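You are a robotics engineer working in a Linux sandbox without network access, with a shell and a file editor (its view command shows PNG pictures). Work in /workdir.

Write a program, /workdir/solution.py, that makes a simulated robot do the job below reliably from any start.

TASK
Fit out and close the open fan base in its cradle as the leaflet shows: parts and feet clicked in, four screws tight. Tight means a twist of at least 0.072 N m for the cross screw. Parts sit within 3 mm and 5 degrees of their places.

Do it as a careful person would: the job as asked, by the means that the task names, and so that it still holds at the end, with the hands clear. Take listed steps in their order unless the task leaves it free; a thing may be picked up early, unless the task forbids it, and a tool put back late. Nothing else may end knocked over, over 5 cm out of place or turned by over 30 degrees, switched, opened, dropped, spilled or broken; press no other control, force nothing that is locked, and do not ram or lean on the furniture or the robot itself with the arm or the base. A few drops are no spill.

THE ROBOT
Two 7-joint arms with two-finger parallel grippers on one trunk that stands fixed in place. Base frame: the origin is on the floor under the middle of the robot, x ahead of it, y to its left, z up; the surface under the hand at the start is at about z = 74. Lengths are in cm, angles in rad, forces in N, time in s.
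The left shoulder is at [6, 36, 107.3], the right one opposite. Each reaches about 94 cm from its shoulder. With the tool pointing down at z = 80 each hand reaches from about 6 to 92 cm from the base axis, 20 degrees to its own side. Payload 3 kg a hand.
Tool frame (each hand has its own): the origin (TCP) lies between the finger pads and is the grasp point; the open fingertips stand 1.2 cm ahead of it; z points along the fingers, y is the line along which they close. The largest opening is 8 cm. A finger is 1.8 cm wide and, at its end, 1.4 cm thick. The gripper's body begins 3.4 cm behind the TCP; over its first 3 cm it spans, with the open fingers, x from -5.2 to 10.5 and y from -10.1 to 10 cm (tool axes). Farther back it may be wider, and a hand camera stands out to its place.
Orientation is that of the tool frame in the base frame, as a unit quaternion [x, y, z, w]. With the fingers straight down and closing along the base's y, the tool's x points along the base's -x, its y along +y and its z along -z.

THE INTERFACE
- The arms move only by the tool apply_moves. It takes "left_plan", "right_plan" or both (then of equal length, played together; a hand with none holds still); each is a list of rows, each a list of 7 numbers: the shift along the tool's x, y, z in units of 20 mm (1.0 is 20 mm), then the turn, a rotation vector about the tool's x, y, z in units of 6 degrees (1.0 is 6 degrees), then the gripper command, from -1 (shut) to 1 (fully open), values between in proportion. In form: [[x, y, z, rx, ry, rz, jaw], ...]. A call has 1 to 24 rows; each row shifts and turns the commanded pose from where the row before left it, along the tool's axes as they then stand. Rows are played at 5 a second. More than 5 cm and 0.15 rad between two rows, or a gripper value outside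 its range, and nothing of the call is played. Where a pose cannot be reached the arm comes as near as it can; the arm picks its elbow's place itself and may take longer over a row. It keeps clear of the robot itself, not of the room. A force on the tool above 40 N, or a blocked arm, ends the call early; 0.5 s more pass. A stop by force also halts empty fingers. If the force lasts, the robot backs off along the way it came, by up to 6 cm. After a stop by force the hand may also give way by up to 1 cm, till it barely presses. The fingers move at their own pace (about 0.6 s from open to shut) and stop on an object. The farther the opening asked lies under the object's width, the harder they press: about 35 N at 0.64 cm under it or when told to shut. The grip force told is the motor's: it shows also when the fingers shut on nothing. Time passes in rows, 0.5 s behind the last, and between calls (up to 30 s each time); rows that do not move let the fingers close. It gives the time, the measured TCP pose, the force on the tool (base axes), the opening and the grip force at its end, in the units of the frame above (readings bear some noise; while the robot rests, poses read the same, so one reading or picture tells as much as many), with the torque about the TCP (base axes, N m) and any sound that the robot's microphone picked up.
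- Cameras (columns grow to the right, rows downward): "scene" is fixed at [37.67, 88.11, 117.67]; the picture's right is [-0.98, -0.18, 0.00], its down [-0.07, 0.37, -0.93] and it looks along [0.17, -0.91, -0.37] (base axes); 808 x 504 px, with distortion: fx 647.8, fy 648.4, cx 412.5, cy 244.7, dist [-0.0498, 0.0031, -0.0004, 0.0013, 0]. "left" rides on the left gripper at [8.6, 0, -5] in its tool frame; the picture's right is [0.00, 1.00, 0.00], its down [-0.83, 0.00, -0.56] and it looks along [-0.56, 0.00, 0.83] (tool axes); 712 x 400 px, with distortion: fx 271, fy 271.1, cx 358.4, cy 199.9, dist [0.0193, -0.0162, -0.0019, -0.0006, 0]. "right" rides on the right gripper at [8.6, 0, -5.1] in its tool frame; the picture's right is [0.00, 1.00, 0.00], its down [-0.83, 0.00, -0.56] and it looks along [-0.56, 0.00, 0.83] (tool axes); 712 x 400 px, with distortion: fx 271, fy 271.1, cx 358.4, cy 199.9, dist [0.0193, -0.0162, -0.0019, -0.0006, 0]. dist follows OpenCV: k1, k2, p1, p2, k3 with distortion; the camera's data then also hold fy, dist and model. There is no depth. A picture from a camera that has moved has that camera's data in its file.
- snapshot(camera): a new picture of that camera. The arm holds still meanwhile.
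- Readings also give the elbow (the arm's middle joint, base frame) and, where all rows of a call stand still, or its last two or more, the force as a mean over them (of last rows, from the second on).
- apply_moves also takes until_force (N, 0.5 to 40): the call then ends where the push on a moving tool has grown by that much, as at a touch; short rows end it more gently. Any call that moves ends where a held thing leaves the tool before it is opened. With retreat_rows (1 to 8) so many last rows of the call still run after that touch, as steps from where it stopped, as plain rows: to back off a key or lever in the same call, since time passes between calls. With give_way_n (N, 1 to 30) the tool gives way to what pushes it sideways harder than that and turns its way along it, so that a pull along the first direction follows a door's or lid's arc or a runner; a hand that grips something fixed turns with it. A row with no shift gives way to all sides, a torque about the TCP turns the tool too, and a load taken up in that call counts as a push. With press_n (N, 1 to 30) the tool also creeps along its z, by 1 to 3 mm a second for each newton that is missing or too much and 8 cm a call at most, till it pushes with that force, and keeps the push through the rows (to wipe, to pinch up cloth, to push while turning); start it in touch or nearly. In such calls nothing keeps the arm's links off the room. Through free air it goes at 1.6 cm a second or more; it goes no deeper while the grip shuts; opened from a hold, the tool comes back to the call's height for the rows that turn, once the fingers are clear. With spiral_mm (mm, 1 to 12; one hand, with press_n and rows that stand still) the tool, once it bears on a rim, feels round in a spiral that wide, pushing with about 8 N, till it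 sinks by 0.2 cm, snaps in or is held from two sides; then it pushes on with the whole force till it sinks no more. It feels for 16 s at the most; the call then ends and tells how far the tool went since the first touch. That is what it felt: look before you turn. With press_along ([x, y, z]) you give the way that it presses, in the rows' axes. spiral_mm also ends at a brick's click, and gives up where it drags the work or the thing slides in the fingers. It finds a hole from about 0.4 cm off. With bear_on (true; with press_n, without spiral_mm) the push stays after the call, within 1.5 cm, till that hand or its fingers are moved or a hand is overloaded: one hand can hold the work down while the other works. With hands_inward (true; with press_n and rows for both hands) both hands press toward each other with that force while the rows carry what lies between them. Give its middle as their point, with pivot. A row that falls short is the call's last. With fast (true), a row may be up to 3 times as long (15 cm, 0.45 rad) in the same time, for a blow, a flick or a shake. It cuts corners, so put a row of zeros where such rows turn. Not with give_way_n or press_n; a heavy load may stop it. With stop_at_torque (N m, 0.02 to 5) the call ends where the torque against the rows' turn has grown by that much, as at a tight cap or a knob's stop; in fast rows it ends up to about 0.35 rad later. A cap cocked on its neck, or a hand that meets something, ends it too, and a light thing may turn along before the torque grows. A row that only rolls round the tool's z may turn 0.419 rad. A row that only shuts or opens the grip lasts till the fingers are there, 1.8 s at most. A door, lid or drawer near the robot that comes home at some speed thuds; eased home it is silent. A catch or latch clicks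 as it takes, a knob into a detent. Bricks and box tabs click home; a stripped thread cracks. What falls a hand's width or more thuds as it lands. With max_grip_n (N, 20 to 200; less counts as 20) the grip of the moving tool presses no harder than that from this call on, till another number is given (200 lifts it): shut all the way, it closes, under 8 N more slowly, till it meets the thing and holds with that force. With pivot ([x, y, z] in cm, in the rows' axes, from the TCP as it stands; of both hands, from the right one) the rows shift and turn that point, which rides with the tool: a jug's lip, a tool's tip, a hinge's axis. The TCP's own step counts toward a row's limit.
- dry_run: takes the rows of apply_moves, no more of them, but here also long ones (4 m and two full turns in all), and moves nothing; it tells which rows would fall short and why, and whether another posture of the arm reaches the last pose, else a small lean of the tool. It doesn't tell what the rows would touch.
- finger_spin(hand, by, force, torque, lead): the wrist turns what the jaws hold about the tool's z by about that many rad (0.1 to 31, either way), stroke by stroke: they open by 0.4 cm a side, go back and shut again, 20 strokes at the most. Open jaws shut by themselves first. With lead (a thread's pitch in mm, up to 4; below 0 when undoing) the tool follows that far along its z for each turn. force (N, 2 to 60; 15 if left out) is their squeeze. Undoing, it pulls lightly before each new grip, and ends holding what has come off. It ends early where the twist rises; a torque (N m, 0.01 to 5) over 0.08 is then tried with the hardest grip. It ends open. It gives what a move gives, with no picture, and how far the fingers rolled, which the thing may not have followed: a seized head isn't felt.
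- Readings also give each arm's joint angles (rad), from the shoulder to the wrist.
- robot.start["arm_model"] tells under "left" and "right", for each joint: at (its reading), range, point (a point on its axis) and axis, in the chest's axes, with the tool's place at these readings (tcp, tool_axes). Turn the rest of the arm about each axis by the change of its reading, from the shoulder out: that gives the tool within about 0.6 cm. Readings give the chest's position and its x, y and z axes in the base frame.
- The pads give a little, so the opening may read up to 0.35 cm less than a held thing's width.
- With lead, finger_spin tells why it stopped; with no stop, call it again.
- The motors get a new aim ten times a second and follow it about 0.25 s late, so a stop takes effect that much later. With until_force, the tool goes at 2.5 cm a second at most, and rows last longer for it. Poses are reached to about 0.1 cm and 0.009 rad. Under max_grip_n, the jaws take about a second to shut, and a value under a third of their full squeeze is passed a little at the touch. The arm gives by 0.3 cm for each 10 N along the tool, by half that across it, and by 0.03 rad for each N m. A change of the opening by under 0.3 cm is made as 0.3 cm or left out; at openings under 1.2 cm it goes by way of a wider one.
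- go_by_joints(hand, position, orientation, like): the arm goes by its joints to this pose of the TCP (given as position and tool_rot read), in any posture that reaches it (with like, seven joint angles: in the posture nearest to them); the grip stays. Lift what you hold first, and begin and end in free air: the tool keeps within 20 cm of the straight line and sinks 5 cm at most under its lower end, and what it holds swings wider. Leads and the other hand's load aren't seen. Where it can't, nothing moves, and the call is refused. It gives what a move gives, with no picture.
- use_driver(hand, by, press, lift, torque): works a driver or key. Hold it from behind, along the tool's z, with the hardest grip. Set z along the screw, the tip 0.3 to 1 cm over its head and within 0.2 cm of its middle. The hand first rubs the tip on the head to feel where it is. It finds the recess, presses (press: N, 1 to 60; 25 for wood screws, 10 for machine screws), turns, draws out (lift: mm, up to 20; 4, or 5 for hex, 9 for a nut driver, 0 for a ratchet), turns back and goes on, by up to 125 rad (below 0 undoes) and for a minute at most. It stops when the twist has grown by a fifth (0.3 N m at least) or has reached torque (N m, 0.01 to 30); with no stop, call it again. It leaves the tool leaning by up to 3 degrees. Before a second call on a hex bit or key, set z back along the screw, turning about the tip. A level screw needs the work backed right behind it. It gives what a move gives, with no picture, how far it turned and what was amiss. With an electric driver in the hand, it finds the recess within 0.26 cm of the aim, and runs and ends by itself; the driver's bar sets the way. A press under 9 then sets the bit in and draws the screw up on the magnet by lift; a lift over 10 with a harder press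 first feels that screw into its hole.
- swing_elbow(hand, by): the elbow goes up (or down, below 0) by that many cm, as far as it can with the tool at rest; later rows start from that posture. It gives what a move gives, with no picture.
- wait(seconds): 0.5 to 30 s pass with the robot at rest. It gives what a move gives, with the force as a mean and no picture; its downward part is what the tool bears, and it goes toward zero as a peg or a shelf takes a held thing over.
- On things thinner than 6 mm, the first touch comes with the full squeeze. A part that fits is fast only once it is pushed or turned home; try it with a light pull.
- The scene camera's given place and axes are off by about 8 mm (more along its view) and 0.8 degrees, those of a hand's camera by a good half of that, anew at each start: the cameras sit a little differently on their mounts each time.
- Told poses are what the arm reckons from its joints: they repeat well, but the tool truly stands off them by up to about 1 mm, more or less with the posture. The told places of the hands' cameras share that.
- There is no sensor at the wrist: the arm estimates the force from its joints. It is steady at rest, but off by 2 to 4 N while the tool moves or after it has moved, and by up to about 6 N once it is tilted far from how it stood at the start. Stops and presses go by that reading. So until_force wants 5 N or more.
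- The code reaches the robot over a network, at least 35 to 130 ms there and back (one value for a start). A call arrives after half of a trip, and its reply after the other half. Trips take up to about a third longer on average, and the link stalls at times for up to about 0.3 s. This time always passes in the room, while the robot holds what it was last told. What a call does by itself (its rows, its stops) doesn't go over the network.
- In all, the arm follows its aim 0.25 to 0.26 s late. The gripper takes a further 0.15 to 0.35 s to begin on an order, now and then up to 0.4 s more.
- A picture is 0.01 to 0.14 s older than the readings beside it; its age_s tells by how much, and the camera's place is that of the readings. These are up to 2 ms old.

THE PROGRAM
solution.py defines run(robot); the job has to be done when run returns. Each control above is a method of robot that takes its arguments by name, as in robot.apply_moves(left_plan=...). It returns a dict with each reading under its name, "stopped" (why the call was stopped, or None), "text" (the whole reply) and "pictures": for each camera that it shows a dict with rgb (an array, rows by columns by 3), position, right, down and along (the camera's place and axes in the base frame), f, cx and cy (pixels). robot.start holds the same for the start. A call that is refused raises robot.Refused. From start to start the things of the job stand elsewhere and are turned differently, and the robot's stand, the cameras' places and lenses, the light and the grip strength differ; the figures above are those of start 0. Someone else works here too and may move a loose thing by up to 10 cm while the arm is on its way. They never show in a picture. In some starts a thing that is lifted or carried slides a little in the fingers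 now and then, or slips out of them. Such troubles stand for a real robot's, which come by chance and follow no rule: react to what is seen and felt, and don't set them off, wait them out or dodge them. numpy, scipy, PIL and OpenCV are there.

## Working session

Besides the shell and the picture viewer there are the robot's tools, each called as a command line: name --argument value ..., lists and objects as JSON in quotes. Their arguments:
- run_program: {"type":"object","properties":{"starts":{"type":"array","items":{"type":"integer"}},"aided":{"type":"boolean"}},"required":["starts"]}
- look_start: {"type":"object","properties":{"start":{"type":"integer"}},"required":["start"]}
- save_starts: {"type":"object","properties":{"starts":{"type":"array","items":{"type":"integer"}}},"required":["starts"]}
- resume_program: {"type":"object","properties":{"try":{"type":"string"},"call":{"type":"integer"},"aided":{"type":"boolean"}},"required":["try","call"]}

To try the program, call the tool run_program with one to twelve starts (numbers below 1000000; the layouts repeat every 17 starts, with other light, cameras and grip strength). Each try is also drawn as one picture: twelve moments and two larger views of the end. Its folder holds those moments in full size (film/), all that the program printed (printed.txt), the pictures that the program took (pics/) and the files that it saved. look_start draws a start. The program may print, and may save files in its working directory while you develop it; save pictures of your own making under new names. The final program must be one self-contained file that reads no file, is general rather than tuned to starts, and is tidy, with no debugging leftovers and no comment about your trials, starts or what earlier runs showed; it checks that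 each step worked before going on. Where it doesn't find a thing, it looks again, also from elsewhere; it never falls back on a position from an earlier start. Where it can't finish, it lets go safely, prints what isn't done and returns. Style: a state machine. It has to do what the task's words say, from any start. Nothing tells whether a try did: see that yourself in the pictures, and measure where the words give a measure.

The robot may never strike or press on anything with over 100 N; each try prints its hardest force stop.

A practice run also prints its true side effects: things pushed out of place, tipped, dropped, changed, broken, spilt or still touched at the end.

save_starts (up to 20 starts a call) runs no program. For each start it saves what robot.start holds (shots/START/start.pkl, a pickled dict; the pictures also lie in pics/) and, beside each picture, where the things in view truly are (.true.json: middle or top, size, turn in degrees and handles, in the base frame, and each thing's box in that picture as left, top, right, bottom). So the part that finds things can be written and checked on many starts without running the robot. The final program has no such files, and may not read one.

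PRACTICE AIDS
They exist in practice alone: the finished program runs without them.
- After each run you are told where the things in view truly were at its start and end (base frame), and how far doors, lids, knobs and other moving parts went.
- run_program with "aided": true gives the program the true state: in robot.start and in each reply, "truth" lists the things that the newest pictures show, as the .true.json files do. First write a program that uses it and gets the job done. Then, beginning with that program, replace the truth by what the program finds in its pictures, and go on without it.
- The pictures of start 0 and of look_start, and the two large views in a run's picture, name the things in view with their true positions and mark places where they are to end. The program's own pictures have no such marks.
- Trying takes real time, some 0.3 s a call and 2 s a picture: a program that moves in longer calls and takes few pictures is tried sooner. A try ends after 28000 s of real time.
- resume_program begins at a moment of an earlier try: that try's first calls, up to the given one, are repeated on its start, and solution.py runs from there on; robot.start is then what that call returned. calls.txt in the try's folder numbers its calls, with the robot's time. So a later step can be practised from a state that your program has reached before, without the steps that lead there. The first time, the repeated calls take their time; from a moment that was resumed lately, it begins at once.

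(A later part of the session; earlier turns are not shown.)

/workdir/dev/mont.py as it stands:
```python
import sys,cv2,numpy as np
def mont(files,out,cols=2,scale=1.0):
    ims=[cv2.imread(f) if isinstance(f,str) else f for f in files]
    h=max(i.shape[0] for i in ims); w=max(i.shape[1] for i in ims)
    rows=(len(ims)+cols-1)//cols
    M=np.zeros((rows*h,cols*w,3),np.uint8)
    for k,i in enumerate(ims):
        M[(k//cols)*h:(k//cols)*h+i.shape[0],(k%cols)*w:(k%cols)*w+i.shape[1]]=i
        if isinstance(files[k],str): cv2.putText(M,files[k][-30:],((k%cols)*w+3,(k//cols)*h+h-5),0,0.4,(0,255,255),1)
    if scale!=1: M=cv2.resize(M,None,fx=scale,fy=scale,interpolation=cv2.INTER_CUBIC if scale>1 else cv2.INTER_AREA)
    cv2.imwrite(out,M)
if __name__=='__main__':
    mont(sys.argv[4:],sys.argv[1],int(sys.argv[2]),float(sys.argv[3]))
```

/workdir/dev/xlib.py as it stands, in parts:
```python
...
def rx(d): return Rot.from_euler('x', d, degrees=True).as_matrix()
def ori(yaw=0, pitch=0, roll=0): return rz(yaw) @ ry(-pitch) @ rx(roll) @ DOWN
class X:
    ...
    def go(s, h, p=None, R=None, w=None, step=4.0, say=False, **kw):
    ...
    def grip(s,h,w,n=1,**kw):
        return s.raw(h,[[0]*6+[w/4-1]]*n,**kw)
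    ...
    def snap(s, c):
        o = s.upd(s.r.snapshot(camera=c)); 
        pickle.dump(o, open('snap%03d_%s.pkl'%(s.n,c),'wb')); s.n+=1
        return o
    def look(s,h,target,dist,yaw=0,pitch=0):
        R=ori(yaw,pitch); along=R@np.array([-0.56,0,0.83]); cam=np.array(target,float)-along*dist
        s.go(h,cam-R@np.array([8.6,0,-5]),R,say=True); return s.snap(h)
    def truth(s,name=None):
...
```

run_program --starts '[0]' --aided true

```text
start 0: the program ran to its end; ended at 34 s after 32 calls; force stops 0; side effects: none; picture: runs/002_start0/film.png
truly, at the start (base frame, cm): hanger plate middle [77.2, 11.0, 74.6], turned -88.0 degrees; run capacitor middle [66.2, 35.2, 74.9], turned 99.0 degrees; speed switch middle [40.8, 10.6, 75.0], turned -137.0 degrees; terminal block middle [46.1, 19.6, 74.9], turned 15.0 degrees; cross screw middle [45.8, -16.2, 74.8], turned -137.0 degrees; cross screw middle [78.0, 11.7, 76.1], turned -107.0 degrees; cross screw middle [44.9, -8.1, 74.8], turned 162.0 degrees; cross screw middle [45.2, 8.5, 74.8], turned -24.0 degrees; rubber foot middle [76.3, 8.2, 75.1], turned 172.0 degrees; rubber foot middle [77.6, -5.3, 75.0], turned 141.0 degrees; rubber foot middle [73.2, -1.6, 75.0], turned 88.0 degrees; red screwdriver middle [57.7, -23.3, 75.5], turned -18.0 degrees; open fan base middle [59.0, 11.0, 77.5], turned -90.0 degrees; sleeve bush middle [58.5, -31.5, 74.7], turned -90.0 degrees; felt ring middle [52.5, -31.5, 74.7], turned -90.0 degrees; shaft spacer middle [64.5, -31.5, 74.6], turned -90.0 degrees
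truly, at the end (base frame, cm): hanger plate middle [77.2, 11.0, 74.6], turned -88.0 degrees; run capacitor middle [66.2, 35.2, 74.9], turned 99.0 degrees; speed switch middle [40.8, 10.6, 75.0], turned -137.0 degrees; terminal block middle [46.1, 19.6, 74.9], turned 15.0 degrees; cross screw middle [45.8, -16.2, 74.8], turned -137.0 degrees; cross screw middle [78.0, 11.7, 76.1], turned -107.0 degrees; cross screw middle [44.9, -8.1, 74.8], turned 162.0 degrees; cross screw middle [45.2, 8.5, 74.8], turned -24.0 degrees; rubber foot middle [76.3, 8.2, 75.1], turned 172.0 degrees; rubber foot middle [77.6, -5.3, 75.0], turned 141.0 degrees; rubber foot middle [73.2, -1.6, 75.0], turned 88.0 degrees; red screwdriver middle [57.7, -23.3, 75.5], turned -18.0 degrees; sleeve bush middle [58.5, -31.5, 74.7], turned -90.0 degrees; felt ring middle [52.5, -31.5, 74.7], turned -90.0 degrees; shaft spacer middle [64.5, -31.5, 74.6], turned -90.0 degrees; black bush cover middle [71.0, -31.5, 75.0], turned 90.0 degrees
rot', 'left_force', 'left_moment', 'left_width', 'left_gripper_force', 'left_joint angles', 'left_elbow', 'right_position', 'right_tool_rot', 'right_force', 'right_moment', 'right_width', 'right_gripper_force', 'right_joint angles', 'right_elbow', "left joints allow a turn about the tool's z of", 'chest position', 'chest axes', 'truth', 'pictures']) dict_keys([])
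t 10.3 left aim [85.49, 5.0, 91.53] at [85.42, 5.01, 91.27] [0.001, 0.992, 0.002, 0.126] F [-1.5, 1.5, 0.2] M [-0.26, -0.05, 0.06] w 8.0 g 0.0 stop None ["left joints allow a turn about the tool's z of: [4.014, -1.571]"]
t 14.4 left aim [63.33, 11.0, 89.07] at [63.33, 11.03, 89.13] [-0.001, 0.956, 0.001, -0.295] F [-1.1, 1.3, -0.8] M [0.06, 0.07, -0.2] w 8.0 g 0.0 stop None ["left joints allow a turn about the tool's z of: [4.363, -1.92]"]
t 16.0 left aim [57.52, 11.0, 87.94] at [57.48, 11.02, 87.88] [-0.004, 1.0, 0.0, -0.001] F [-0.4, 0.7, -0.6] M [0.04, -0.26, -0.08] w 8.0 g 0.0 stop None ["left joints allow a turn about the tool's z of: [4.712, -2.269]"]
t 19.2 left aim [78.77, 11.0, 84.82] at [76.3, 11.03, 86.22] [0.001, 0.989, -0.001, -0.148] F [-1.1, 0.5, -0.4] M [0.13, -0.28, -0.09] w 8.0 g 0.1 stop None ['left hand out of reach, approached as far as the arm can: row 6 (row 6: the arm is stretched; short by 2.8 cm and 0.052 rad)', "left joints allow a turn about the tool's z of: [4.014, -1.745]"]
t 23.1 left aim [44.9, 10.0, 80.39] at [44.88, 10.01, 80.4] [0.001, 0.996, -0.001, -0.086] F [0.1, -1.0, -0.6] M [0.36, 0.17, -0.02] w 8.0 g 0.1 stop None ["left joints allow a turn about the tool's z of: [4.887, -2.269]"]
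t 24.5 left aim [47.9, 19.0, 80.39] at [48.03, 19.0, 80.43] [0.002, 0.996, 0.002, -0.09] F [-0.2, 0.8, -0.5] M [0.09, 0.13, -0.07] w 8.0 g 0.0 stop None ["left joints allow a turn about the tool's z of: [4.712, -2.443]"]
t 27.7 left aim [67.49, 33.0, 81.3] at [67.48, 32.97, 81.35] [0.0, 0.996, -0.001, -0.086] F [-0.1, -0.5, -0.1] M [0.2, 0.04, -0.19] w 8.0 g 0.0 stop None ["left joints allow a turn about the tool's z of: [4.189, -2.443]"]
t 32.0 right aim [60.52, -10.0, 85.79] at [60.5, -10.0, 85.77] [0.0, 0.985, 0.001, -0.172] F [-1.6, 0.6, -0.8] M [-0.08, -0.19, 0.05] w 8.0 g 0.2 stop None ["right joints allow a turn about the tool's z of: [1.92, -4.538]"]
t 33.5 right aim [58.52, -23.0, 85.79] at [58.55, -22.99, 85.79] [0.0, 0.985, 0.002, -0.175] F [-0.1, 0.6, 0.3] M [-0.21, 0.11, 0.02] w 8.0 g 0.0 stop None ["right joints allow a turn about the tool's z of: [2.443, -4.538]"]
```

```bash
cd /workdir && ls runs/002_start0 runs/002_start0/pics; cut -c1-400 runs/002_start0/printed.txt | head -60; head -20 runs/002_start0/calls.txt
```

```text
runs/002_start0:
calls.txt
film
film.png
pics
printed.txt
snap000_left.pkl
snap001_left.pkl
snap002_left.pkl
snap003_left.pkl
snap004_left.pkl
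snap005_left.pkl
snap006_left.pkl
snap007_left.pkl
snap008_left.pkl
snap009_left.pkl
snap010_left.pkl
snap011_right.pkl
snap012_right.pkl
solution.py

runs/002_start0/pics:
000_left.json
000_left.png
000_right.json
000_right.png
000_scene.json
000_scene.png
002_left.json
002_left.png
004_left.json
004_left.png
006_left.json
006_left.png
009_left.json
009_left.png
012_left.json
012_left.png
016_left.json
016_left.png
018_left.json
018_left.png
022_left.json
022_left.png
025_left.json
025_left.png
028_left.json
028_left.png
031_left.json
031_left.png
035_right.json
035_right.png
037_right.json
037_right.png
[{'name': 'hanger plate', 'centre': [77.2, 11.0, 74.6], 'size': [22.4, 12.1, 1.3], 'yaw': -88.0, 'tilt': 0, 'foot_top_z': [74.0, 75.3]}, {'name': 'run capacitor', 'centre': [66.2, 35.2, 74.9], 'size': [4.5, 2.0, 1.8], 'yaw': 99.0, 'tilt': 0, 'foot_top_z': [74.0, 75.8]}, {'name': 'speed switch', 'centre': [40.8, 10.6, 75.0], 'size': [3.4, 3.0, 2.1], 'yaw': -137.0, 'tilt': 0, 'foot_top_z': [74.0, 76
t 2.2 left aim [81.93, 11.0, 103.1] at [81.83, 11.01, 103.23] [0.0, 0.992, 0.0, 0.128] F [-1.7, 0.2, 0.6] M [-0.01, -0.09, -0.04] w 8.0 g 0.1 stop None ["left joints allow a turn about the tool's z of: [4.189, -1.745]"]
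taken
dict_keys(['stopped', 'text', 'taken', 'truth', 'pictures'])
t 3.5 left aim [91.49, 16.0, 100.53] at [87.78, 14.04, 101.45] [0.0, 0.991, 0.001, 0.131] F [-0.4, 0.7, 0.1] M [0.04, -0.01, -0.13] w 8.0 g 0.1 stop None ['left hand out of reach, approached as far as the arm can: row 2 (row 2: the arm is stretched; short by 0.7 cm and 0.0 rad)', "left joints allow a turn about the tool's z of: [4.014, -1.745]"]
t 4.3 left aim [91.49, 5.0, 100.53] at [87.73, 13.86, 101.47] [0.001, 0.991, 0.001, 0.132] F [-2.1, 0.6, 0.3] M [0.08, -0.26, -0.16] w 8.0 g 0.0 stop None ['left hand out of reach, approached as far as the arm can: row 1 (row 1: the arm is stretched; short by 3.1 cm and 0.0 rad)', "left joints allow a turn about the tool's z of: [4.014, -1.745]"]
t 5.8 left aim [85.49, 16.0, 91.53] at [85.51, 15.97, 91.54] [0.0, 0.991, 0.001, 0.132] F [-1.6, 0.5, 0.8] M [-0.11, -0.25, 0.1] w 8.0 g 0.0 stop None ["left joints allow a turn about the tool's z of: [4.189, -1.92]"]
t: 7.9
left_position: [59.97, 11.06, 94.96]
left_tool_rot: [0.0, 1.0, -0.003, 0.003]
left_force: [-1.5, 1.5, -1.2]
left_moment: [-0.18, -0.1, 0.04]
left_width: 8.0
left_gripper_force: 0.1
left_joint angles: [0.368, 0.278, 0.068, 2.035, -0.023, 0.822, 0.449]
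left_elbow: [21.3, 29.5, 135.41]
right_position: [57.62, -23.91, 105.27]
right_tool_rot: [-0.001, 1.0, -0.001, -0.002]
right_force: [-1.4, 0.4, 0.8]
right_moment: [-0.14, -0.05, 0.18]
right_width: 8.0
right_gripper_force: 0.0
right_joint angles: [0.122, -0.031, 0.106, 2.155, 0.003, 1.021, 0.225]
right_elbow: [13.0, -34.21, 139.11]
left joints allow a turn about the tool's z of: [4.712, -1.745]
chest position: [-0.0, 0.02, 107.29]
chest axes: [[1.0, 0.0, -0.0001], [0.0, 1.0, -0.0001], [0.0001, 0.0001, 1.0]] dict_keys(['stopped', 'text', 't', 'left_position', 'left_tool_rot', 'left_force', 'left_moment', 'left_width', 'left_gripper_force', 'left_joint angles', 'left_elbow', 'right_position', 'right_tool_rot', 'right_force', 'right_moment', 'right_width', 'right_gripper_force', 'right_joint angles', 'right_elbow', "left joint
t 10.3 left aim [85.49, 5.0, 91.53] at [85.42, 5.01, 91.27] [0.001, 0.992, 0.002, 0.126] F [-1.5, 1.5, 0.2] M [-0.26, -0.05, 0.06] w 8.0 g 0.0 stop None ["left joints allow a turn about the tool's z of: [4.014, -1.571]"]
t 14.4 left aim [63.33, 11.0, 89.07] at [63.33, 11.03, 89.13] [-0.001, 0.956, 0.001, -0.295] F [-1.1, 1.3, -0.8] M [0.06, 0.07, -0.2] w 8.0 g 0.0 stop None ["left joints allow a turn about the tool's z of: [4.363, -1.92]"]
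t 16.0 left aim [57.52, 11.0, 87.94] at [57.48, 11.02, 87.88] [-0.004, 1.0, 0.0, -0.001] F [-0.4, 0.7, -0.6] M [0.04, -0.26, -0.08] w 8.0 g 0.0 stop None ["left joints allow a turn about the tool's z of: [4.712, -2.269]"]
t 19.2 left aim [78.77, 11.0, 84.82] at [76.3, 11.03, 86.22] [0.001, 0.989, -0.001, -0.148] F [-1.1, 0.5, -0.4] M [0.13, -0.28, -0.09] w 8.0 g 0.1 stop None ['left hand out of reach, approached as far as the arm can: row 6 (row 6: the arm is stretched; short by 2.8 cm and 0.052 rad)', "left joints allow a turn about the tool's z of: [4.014, -1.745]"]
t 23.1 left aim [44.9, 10.0, 80.39] at [44.88, 10.01, 80.4] [0.001, 0.996, -0.001, -0.086] F [0.1, -1.0, -0.6] M [0.36, 0.17, -0.02] w 8.0 g 0.1 stop None ["left joints allow a turn about the tool's z of: [4.887, -2.269]"]
t 24.5 left aim [47.9, 19.0, 80.39] at [48.03, 19.0, 80.43] [0.002, 0.996, 0.002, -0.09] F [-0.2, 0.8, -0.5] M [0.09, 0.13, -0.07] w 8.0 g 0.0 stop None ["left joints allow a turn about the tool's z of: [4.712, -2.443]"]
t 27.7 left aim [67.49, 33.0, 81.3] at [67.48, 32.97, 81.35] [0.0, 0.996, -0.001, -0.086] F [-0.1, -0.5, -0.1] M [0.2, 0.04, -0.19] w 8.0 g 0.0 stop None ["left joints allow a turn about the tool's z of: [4.189, -2.443]"]
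t 32.0 right aim [60.52, -10.0, 85.79] at [60.5, -10.0, 85.77] [0.0, 0.985, 0.001, -0.172] F [-1.6, 0.6, -0.8] M [-0.08, -0.19, 0.05] w 8.0 g 0.2 stop None ["right joints allow a turn about the tool's z of: [1.92, -4.538]"]
t 33.5 right aim [58.52, -23.0, 85.79] at [58.55, -22.99, 85.79] [0.0, 0.985, 0.002, -0.175] F [-0.1, 0.6, 0.3] M [-0.21, 0.11, 0.02] w 8.0 g 0.0 stop None ["right joints allow a turn about the tool's z of: [2.443, -4.538]"]
1 2.2 s apply_moves
2 2.2 s snapshot
3 3.5 s apply_moves
4 3.6 s snapshot
5 4.3 s apply_moves
6 4.4 s snapshot
7 5.8 s apply_moves
8 5.9 s snapshot
9 7.9 s apply_moves
10 10.3 s apply_moves
11 10.4 s snapshot
12 12.9 s apply_moves
13 14.4 s apply_moves
14 14.5 s snapshot
15 16.0 s apply_moves
16 16.1 s snapshot
17 17.0 s apply_moves
18 19.2 s apply_moves
19 19.2 s snapshot
20 21.4 s apply_moves
```

```bash
cd /workdir && cat > dev/v.py <<'E'
# v.py out cols scale [r] files[:x0,y0,x1,y1]
import sys,cv2,numpy as np
from mont import mont
a=sys.argv[1:]; out,cols,scale=a[0],int(a[1]),float(a[2]); a=a[3:]
rot=a[0]=='r'
if rot:a=a[1:]
ims=[]
for f in a:
    f,_,b=f.partition(':'); i=cv2.imread(f)
    if b: x0,y0,x1,y1=map(int,b.split(',')); i=i[y0:y1,x0:x1]
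    if rot:i=i[::-1,::-1]
    ims.append(np.ascontiguousarray(i))
mont(ims,out,cols,scale)
E
P=runs/002_start0/pics; python3 dev/v.py /tmp/m.png 1 2 r $P/002_left.png:130,50,600,400 $P/004_left.png:60,0,660,400
```

```text
(no output)
```

View /tmp/m.png

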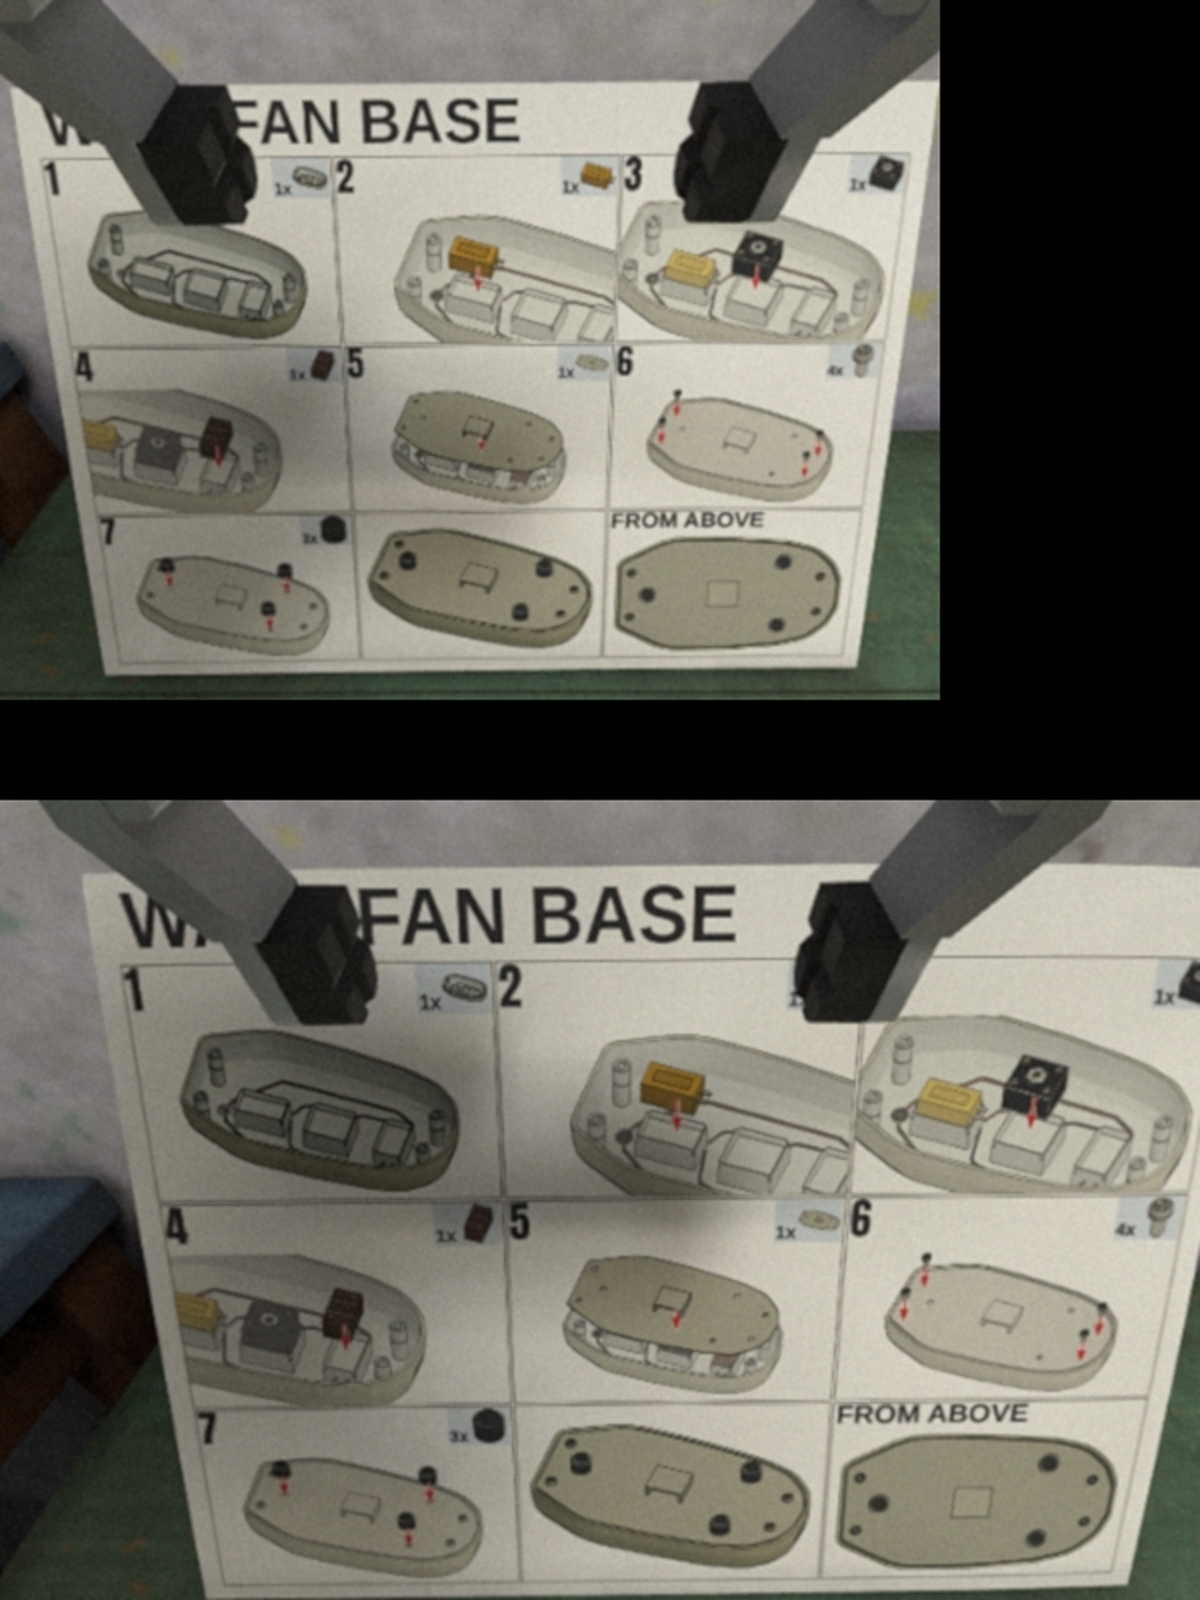

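```bash
cd /workdir && P=runs/002_start0/pics; python3 dev/v.py /tmp/m.png 1 2 r $P/012_left.png:100,50,620,350 $P/016_left.png:100,50,620,350  $P/018_left.png:100,80,620,380; python3 dev/v.py /tmp/m2.png 2 1 r $P/022_left.png $P/025_left.png $P/028_left.png $P/031_left.png $P/035_right.png $P/037_right.png
```

```text
(no output)
```

View /tmp/m.png

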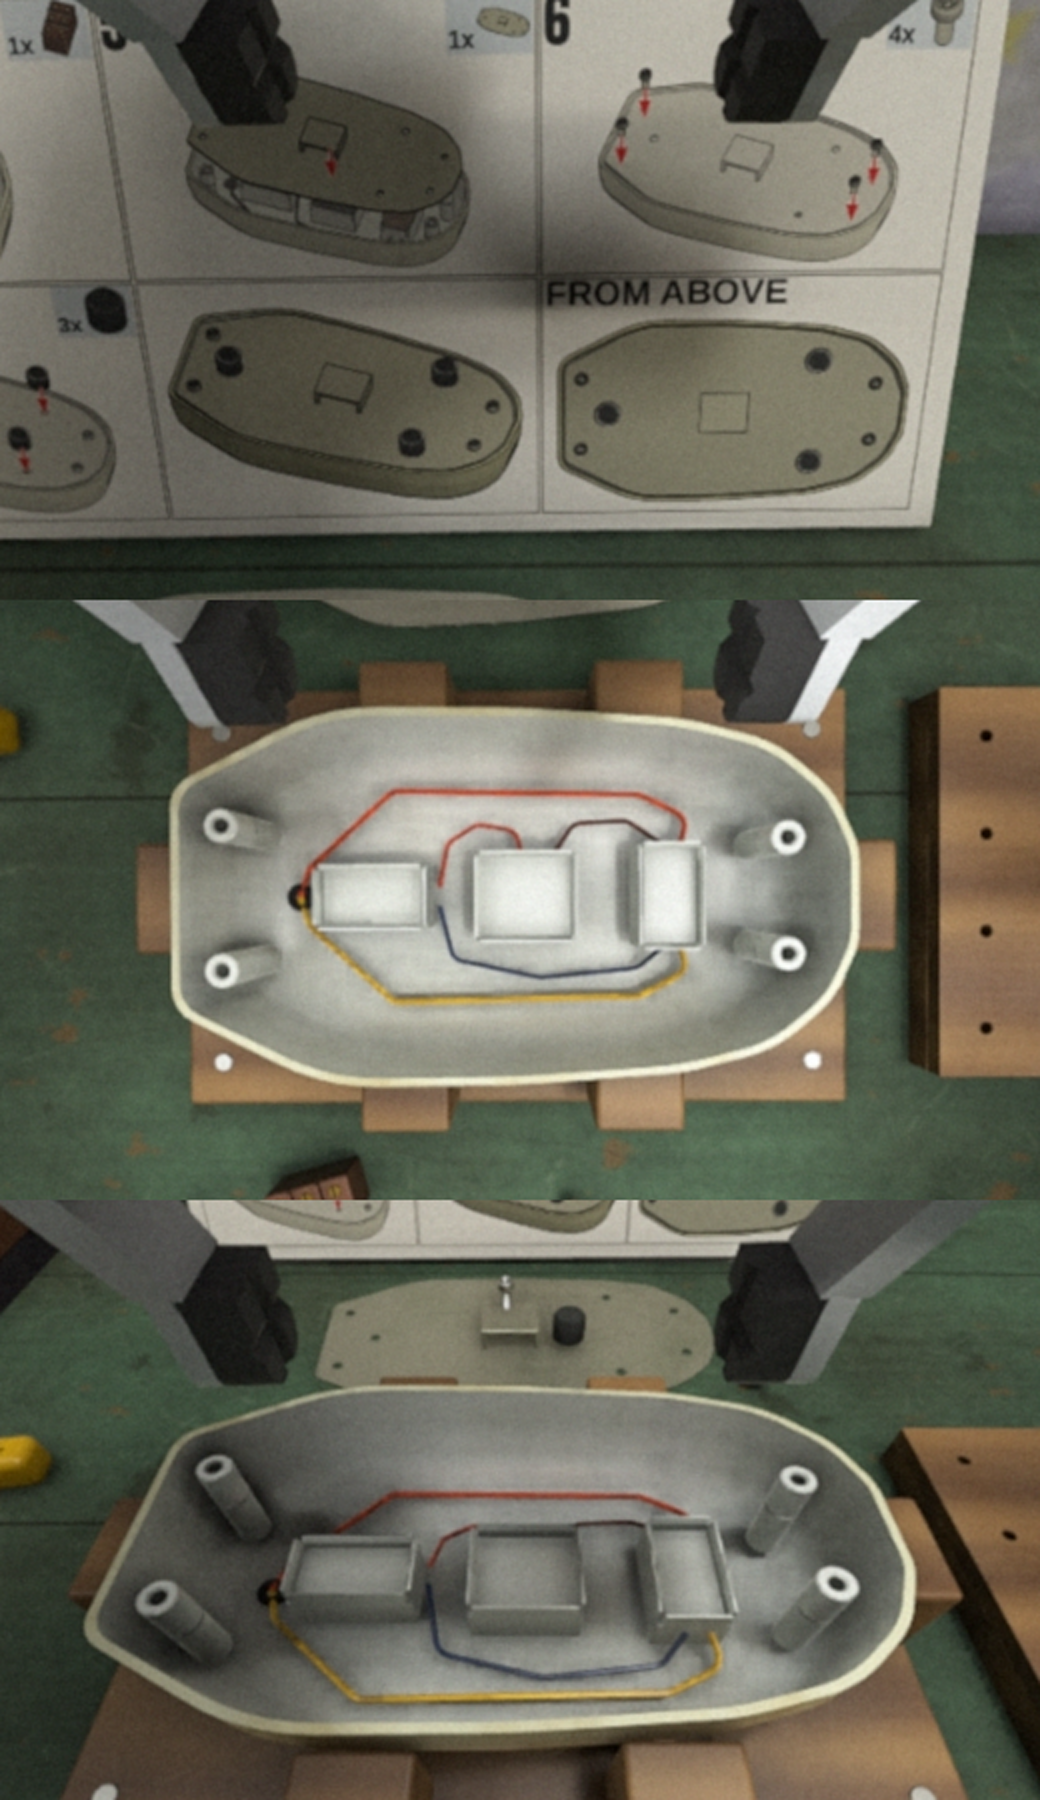

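View /tmp/m2.png

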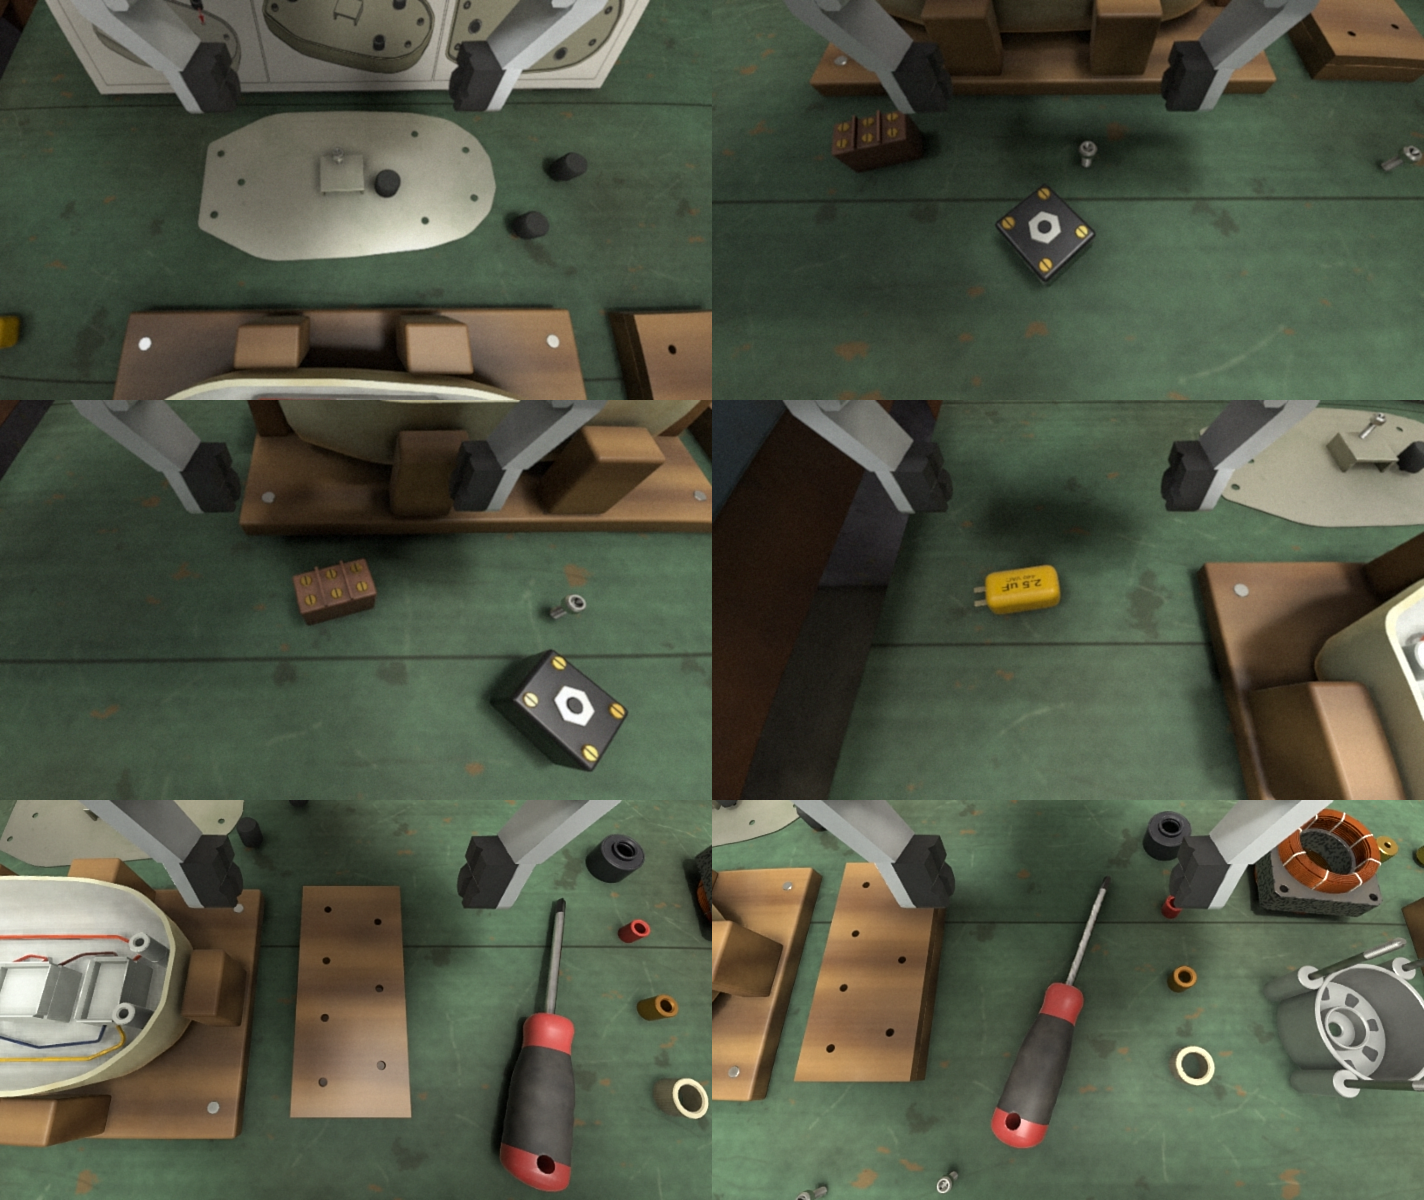

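```bash
cd /workdir
cat > dev/e2.py <<'E'
def run(robot):
    x=X(robot)
    x.go('right',[45,-40,105],ori())
    for yaw,pitch,d in [(0,-34,24),(0,0,24),(-45,-15,24),(-90,-30,24),(-90,0,24),(45,-15,24),(90,-30,24),(90,0,24),(0,-34,16)]:
        x.look('left',[59,11,78],d,yaw,pitch)
    for y in (19,11,3):
        for yaw,pitch in [(0,0),(0,-34),(-80,0)]:
            x.look('left',[59,y,78],13,yaw,pitch)
    x.go('left',[60,11,92],ori())
    for yaw,pitch,d in [(0,0,20),(-60,0,20),(50,0,20),(0,-10,17)]:
        x.look('left',[76,11,74],d,yaw,pitch)
    x.go('left',[45,30,100],ori())
    for yaw,pitch,d in [(0,-34,20),(0,0,20),(80,-10,20),(-70,-10,20)]:
        x.look('right',[59,-7,76],d,yaw,pitch)
    x.go('right',[40,-25,100],ori())
    x.go('left',[40,5,100],ori(90,0,0)@rx(0))
    x.go('left',[40,0,85],ori(0,0,0))
    x.look('right',[40,0,88],25,90,45)
    x.grip('left',0)
    x.snap('left')
    x.look('right',[40,0,85],14,90,50)
    x.go('right',[40,-20,88])
    x.go('left',[40,0,85],ori(-90,0,0))
    x.look('right',[40,0,88],25,90,45)
    x.look('right',[40,0,85],14,90,50)
    x.grip('left',2)
    x.snap('right'); x.snap('left'); x.snap('scene')
E
sed -i 's/x.look(.right.,\[40,0,85\],14,90,50)\n    x.go/XX/' dev/e2.py
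python3 - <<'E'
s=open('/workdir/dev/e2.py').read()
s=s.replace("x.look('right',[40,0,85],14,90,50)\n    x.go('right',[40,-20,88])","x.go('right',[40,-25,92])")
s=s.replace("[40,0,85]","[40,0,95]").replace("[40,0,88]","[40,0,98]").replace("[40,-25,92]","[40,-25,102]").replace("[40,0,95],14,90,50","[40,0,94],17,90,56")
s=s.replace("    x.go('left',[40,5,100],ori(90,0,0)@rx(0))\n","")
open('/workdir/dev/e2.py','w').write(s)
E
cat dev/xlib.py dev/e2.py > solution.py; sed -i 's/R,say=True); return s.snap/R); return s.snap/' dev/xlib.py solution.py
```

```text
(no output)
```

run_program --starts '[0]' --aided true

```text
start 0: the program ran to its end; ended at 95 s after 71 calls; force stops 0; side effects: none; picture: runs/003_start0/film.png
truly, at the start (base frame, cm): hanger plate middle [77.2, 11.0, 74.6], turned -88.0 degrees; run capacitor middle [66.2, 35.2, 74.9], turned 99.0 degrees; speed switch middle [40.8, 10.6, 75.0], turned -137.0 degrees; terminal block middle [46.1, 19.6, 74.9], turned 15.0 degrees; cross screw middle [45.8, -16.2, 74.8], turned -137.0 degrees; cross screw middle [78.0, 11.7, 76.1], turned -107.0 degrees; cross screw middle [44.9, -8.1, 74.8], turned 162.0 degrees; cross screw middle [45.2, 8.5, 74.8], turned -24.0 degrees; rubber foot middle [76.3, 8.2, 75.1], turned 172.0 degrees; rubber foot middle [77.6, -5.3, 75.0], turned 141.0 degrees; rubber foot middle [73.2, -1.6, 75.0], turned 88.0 degrees; red screwdriver middle [57.7, -23.3, 75.5], turned -18.0 degrees; open fan base middle [59.0, 11.0, 77.5], turned -90.0 degrees; sleeve bush middle [58.5, -31.5, 74.7], turned -90.0 degrees; felt ring middle [52.5, -31.5, 74.7], turned -90.0 degrees; shaft spacer middle [64.5, -31.5, 74.6], turned -90.0 degrees
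truly, at the end (base frame, cm): hanger plate middle [77.2, 11.0, 74.6], turned -88.0 degrees; run capacitor middle [66.2, 35.2, 74.9], turned 99.0 degrees; speed switch middle [40.8, 10.6, 75.0], turned -137.0 degrees; terminal block middle [46.1, 19.6, 74.9], turned 15.0 degrees; cross screw middle [45.8, -16.2, 74.8], turned -137.0 degrees; cross screw middle [78.0, 11.7, 76.1], turned -107.0 degrees; cross screw middle [44.9, -8.1, 74.8], turned 162.0 degrees; cross screw middle [45.2, 8.5, 74.8], turned -24.0 degrees; rubber foot middle [76.3, 8.2, 75.1], turned 172.0 degrees; rubber foot middle [77.6, -5.3, 75.0], turned 141.0 degrees; rubber foot middle [73.2, -1.6, 75.0], turned 88.0 degrees; open fan base middle [59.0, 11.0, 77.5], turned -90.0 degrees; red screwdriver middle [57.7, -23.3, 75.5], turned -18.0 degrees; felt ring middle [52.5, -31.5, 74.7], turned -90.0 degrees; sleeve bush middle [58.5, -31.5, 74.7], turned -90.0 degrees; shaft spacer middle [64.5, -31.5, 74.6], turned -90.0 degrees
t 86.5 left aim None at [39.91, 0.05, 95.12] [0.002, 1.0, 0.0, 0.003] F [-1.8, 0.0, -0.1] M [0.1, -0.13, -0.04] w 0.0 g 27.1 stop None ["left joints allow a turn about the tool's z of: [4.363, -1.222]"]
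t 94.5 left aim None at [40.0, -0.01, 94.93] [0.706, 0.708, -0.002, -0.001] F [-1.8, 0.1, -1.7] M [0.08, -0.19, 0.07] w 1.99 g 0.0 stop None ["left joints allow a turn about the tool's z of: [2.793, -2.793]"]
```

```bash
cd /workdir && P=runs/003_start0/pics; ls $P | grep png | tr '\n' ' '; F=($(ls $P/*.png | tail -7)); python3 dev/v.py /tmp/m.png 2 1 r ${F[@]:0:6}
```

```text
000_left.png 000_right.png 000_scene.png 003_left.png 006_left.png 008_left.png 010_left.png 013_left.png 015_left.png 018_left.png 020_left.png 022_left.png 025_left.png 027_left.png 030_left.png 032_left.png 034_left.png 037_left.png 039_left.png 041_left.png 044_left.png 047_left.png 050_left.png 053_left.png 055_left.png 059_right.png 061_right.png 064_right.png 067_right.png 072_right.png 075_left.png 080_right.png 082_right.png 084_right.png 085_left.png 086_scene.png 
```

View /tmp/m.png

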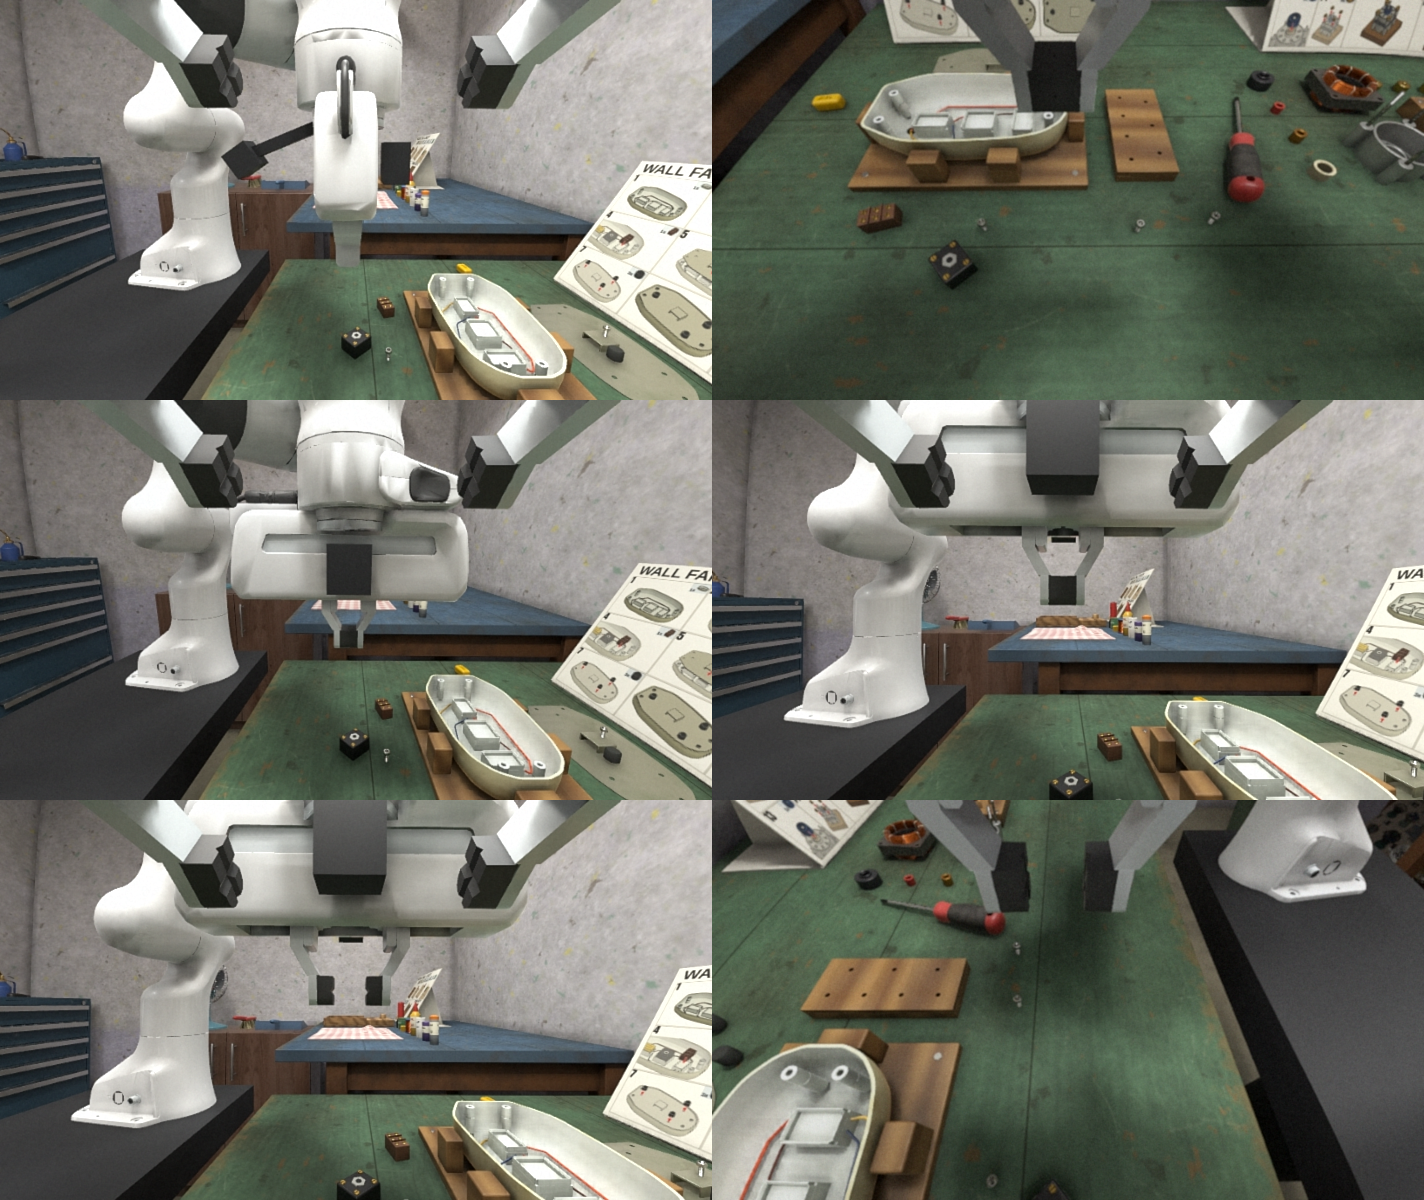

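```bash
cd /workdir && python3 - <<'E'
import cv2,numpy as np
P='runs/003_start0/pics/'
def crop(f,x0,y0,x1,y1,s):
    i=cv2.imread(P+f)[::-1,::-1][y0:y1,x0:x1]
    i=(255*(i/255.)**0.5).astype(np.uint8)
    return cv2.resize(i,None,fx=s,fy=s,interpolation=cv2.INTER_CUBIC)
a=crop('084_right.png',290,120,410,220,6)
b=crop('080_right.png',160,20,280,120,6)
c=crop('072_right.png',290,180,410,280,6)
d=crop('072_right.png',440,20,560,120,6)
cv2.imwrite('/tmp/m.png',np.vstack([np.hstack([a,b]),np.hstack([c,d])]))
E
```

```text
(no output)
```

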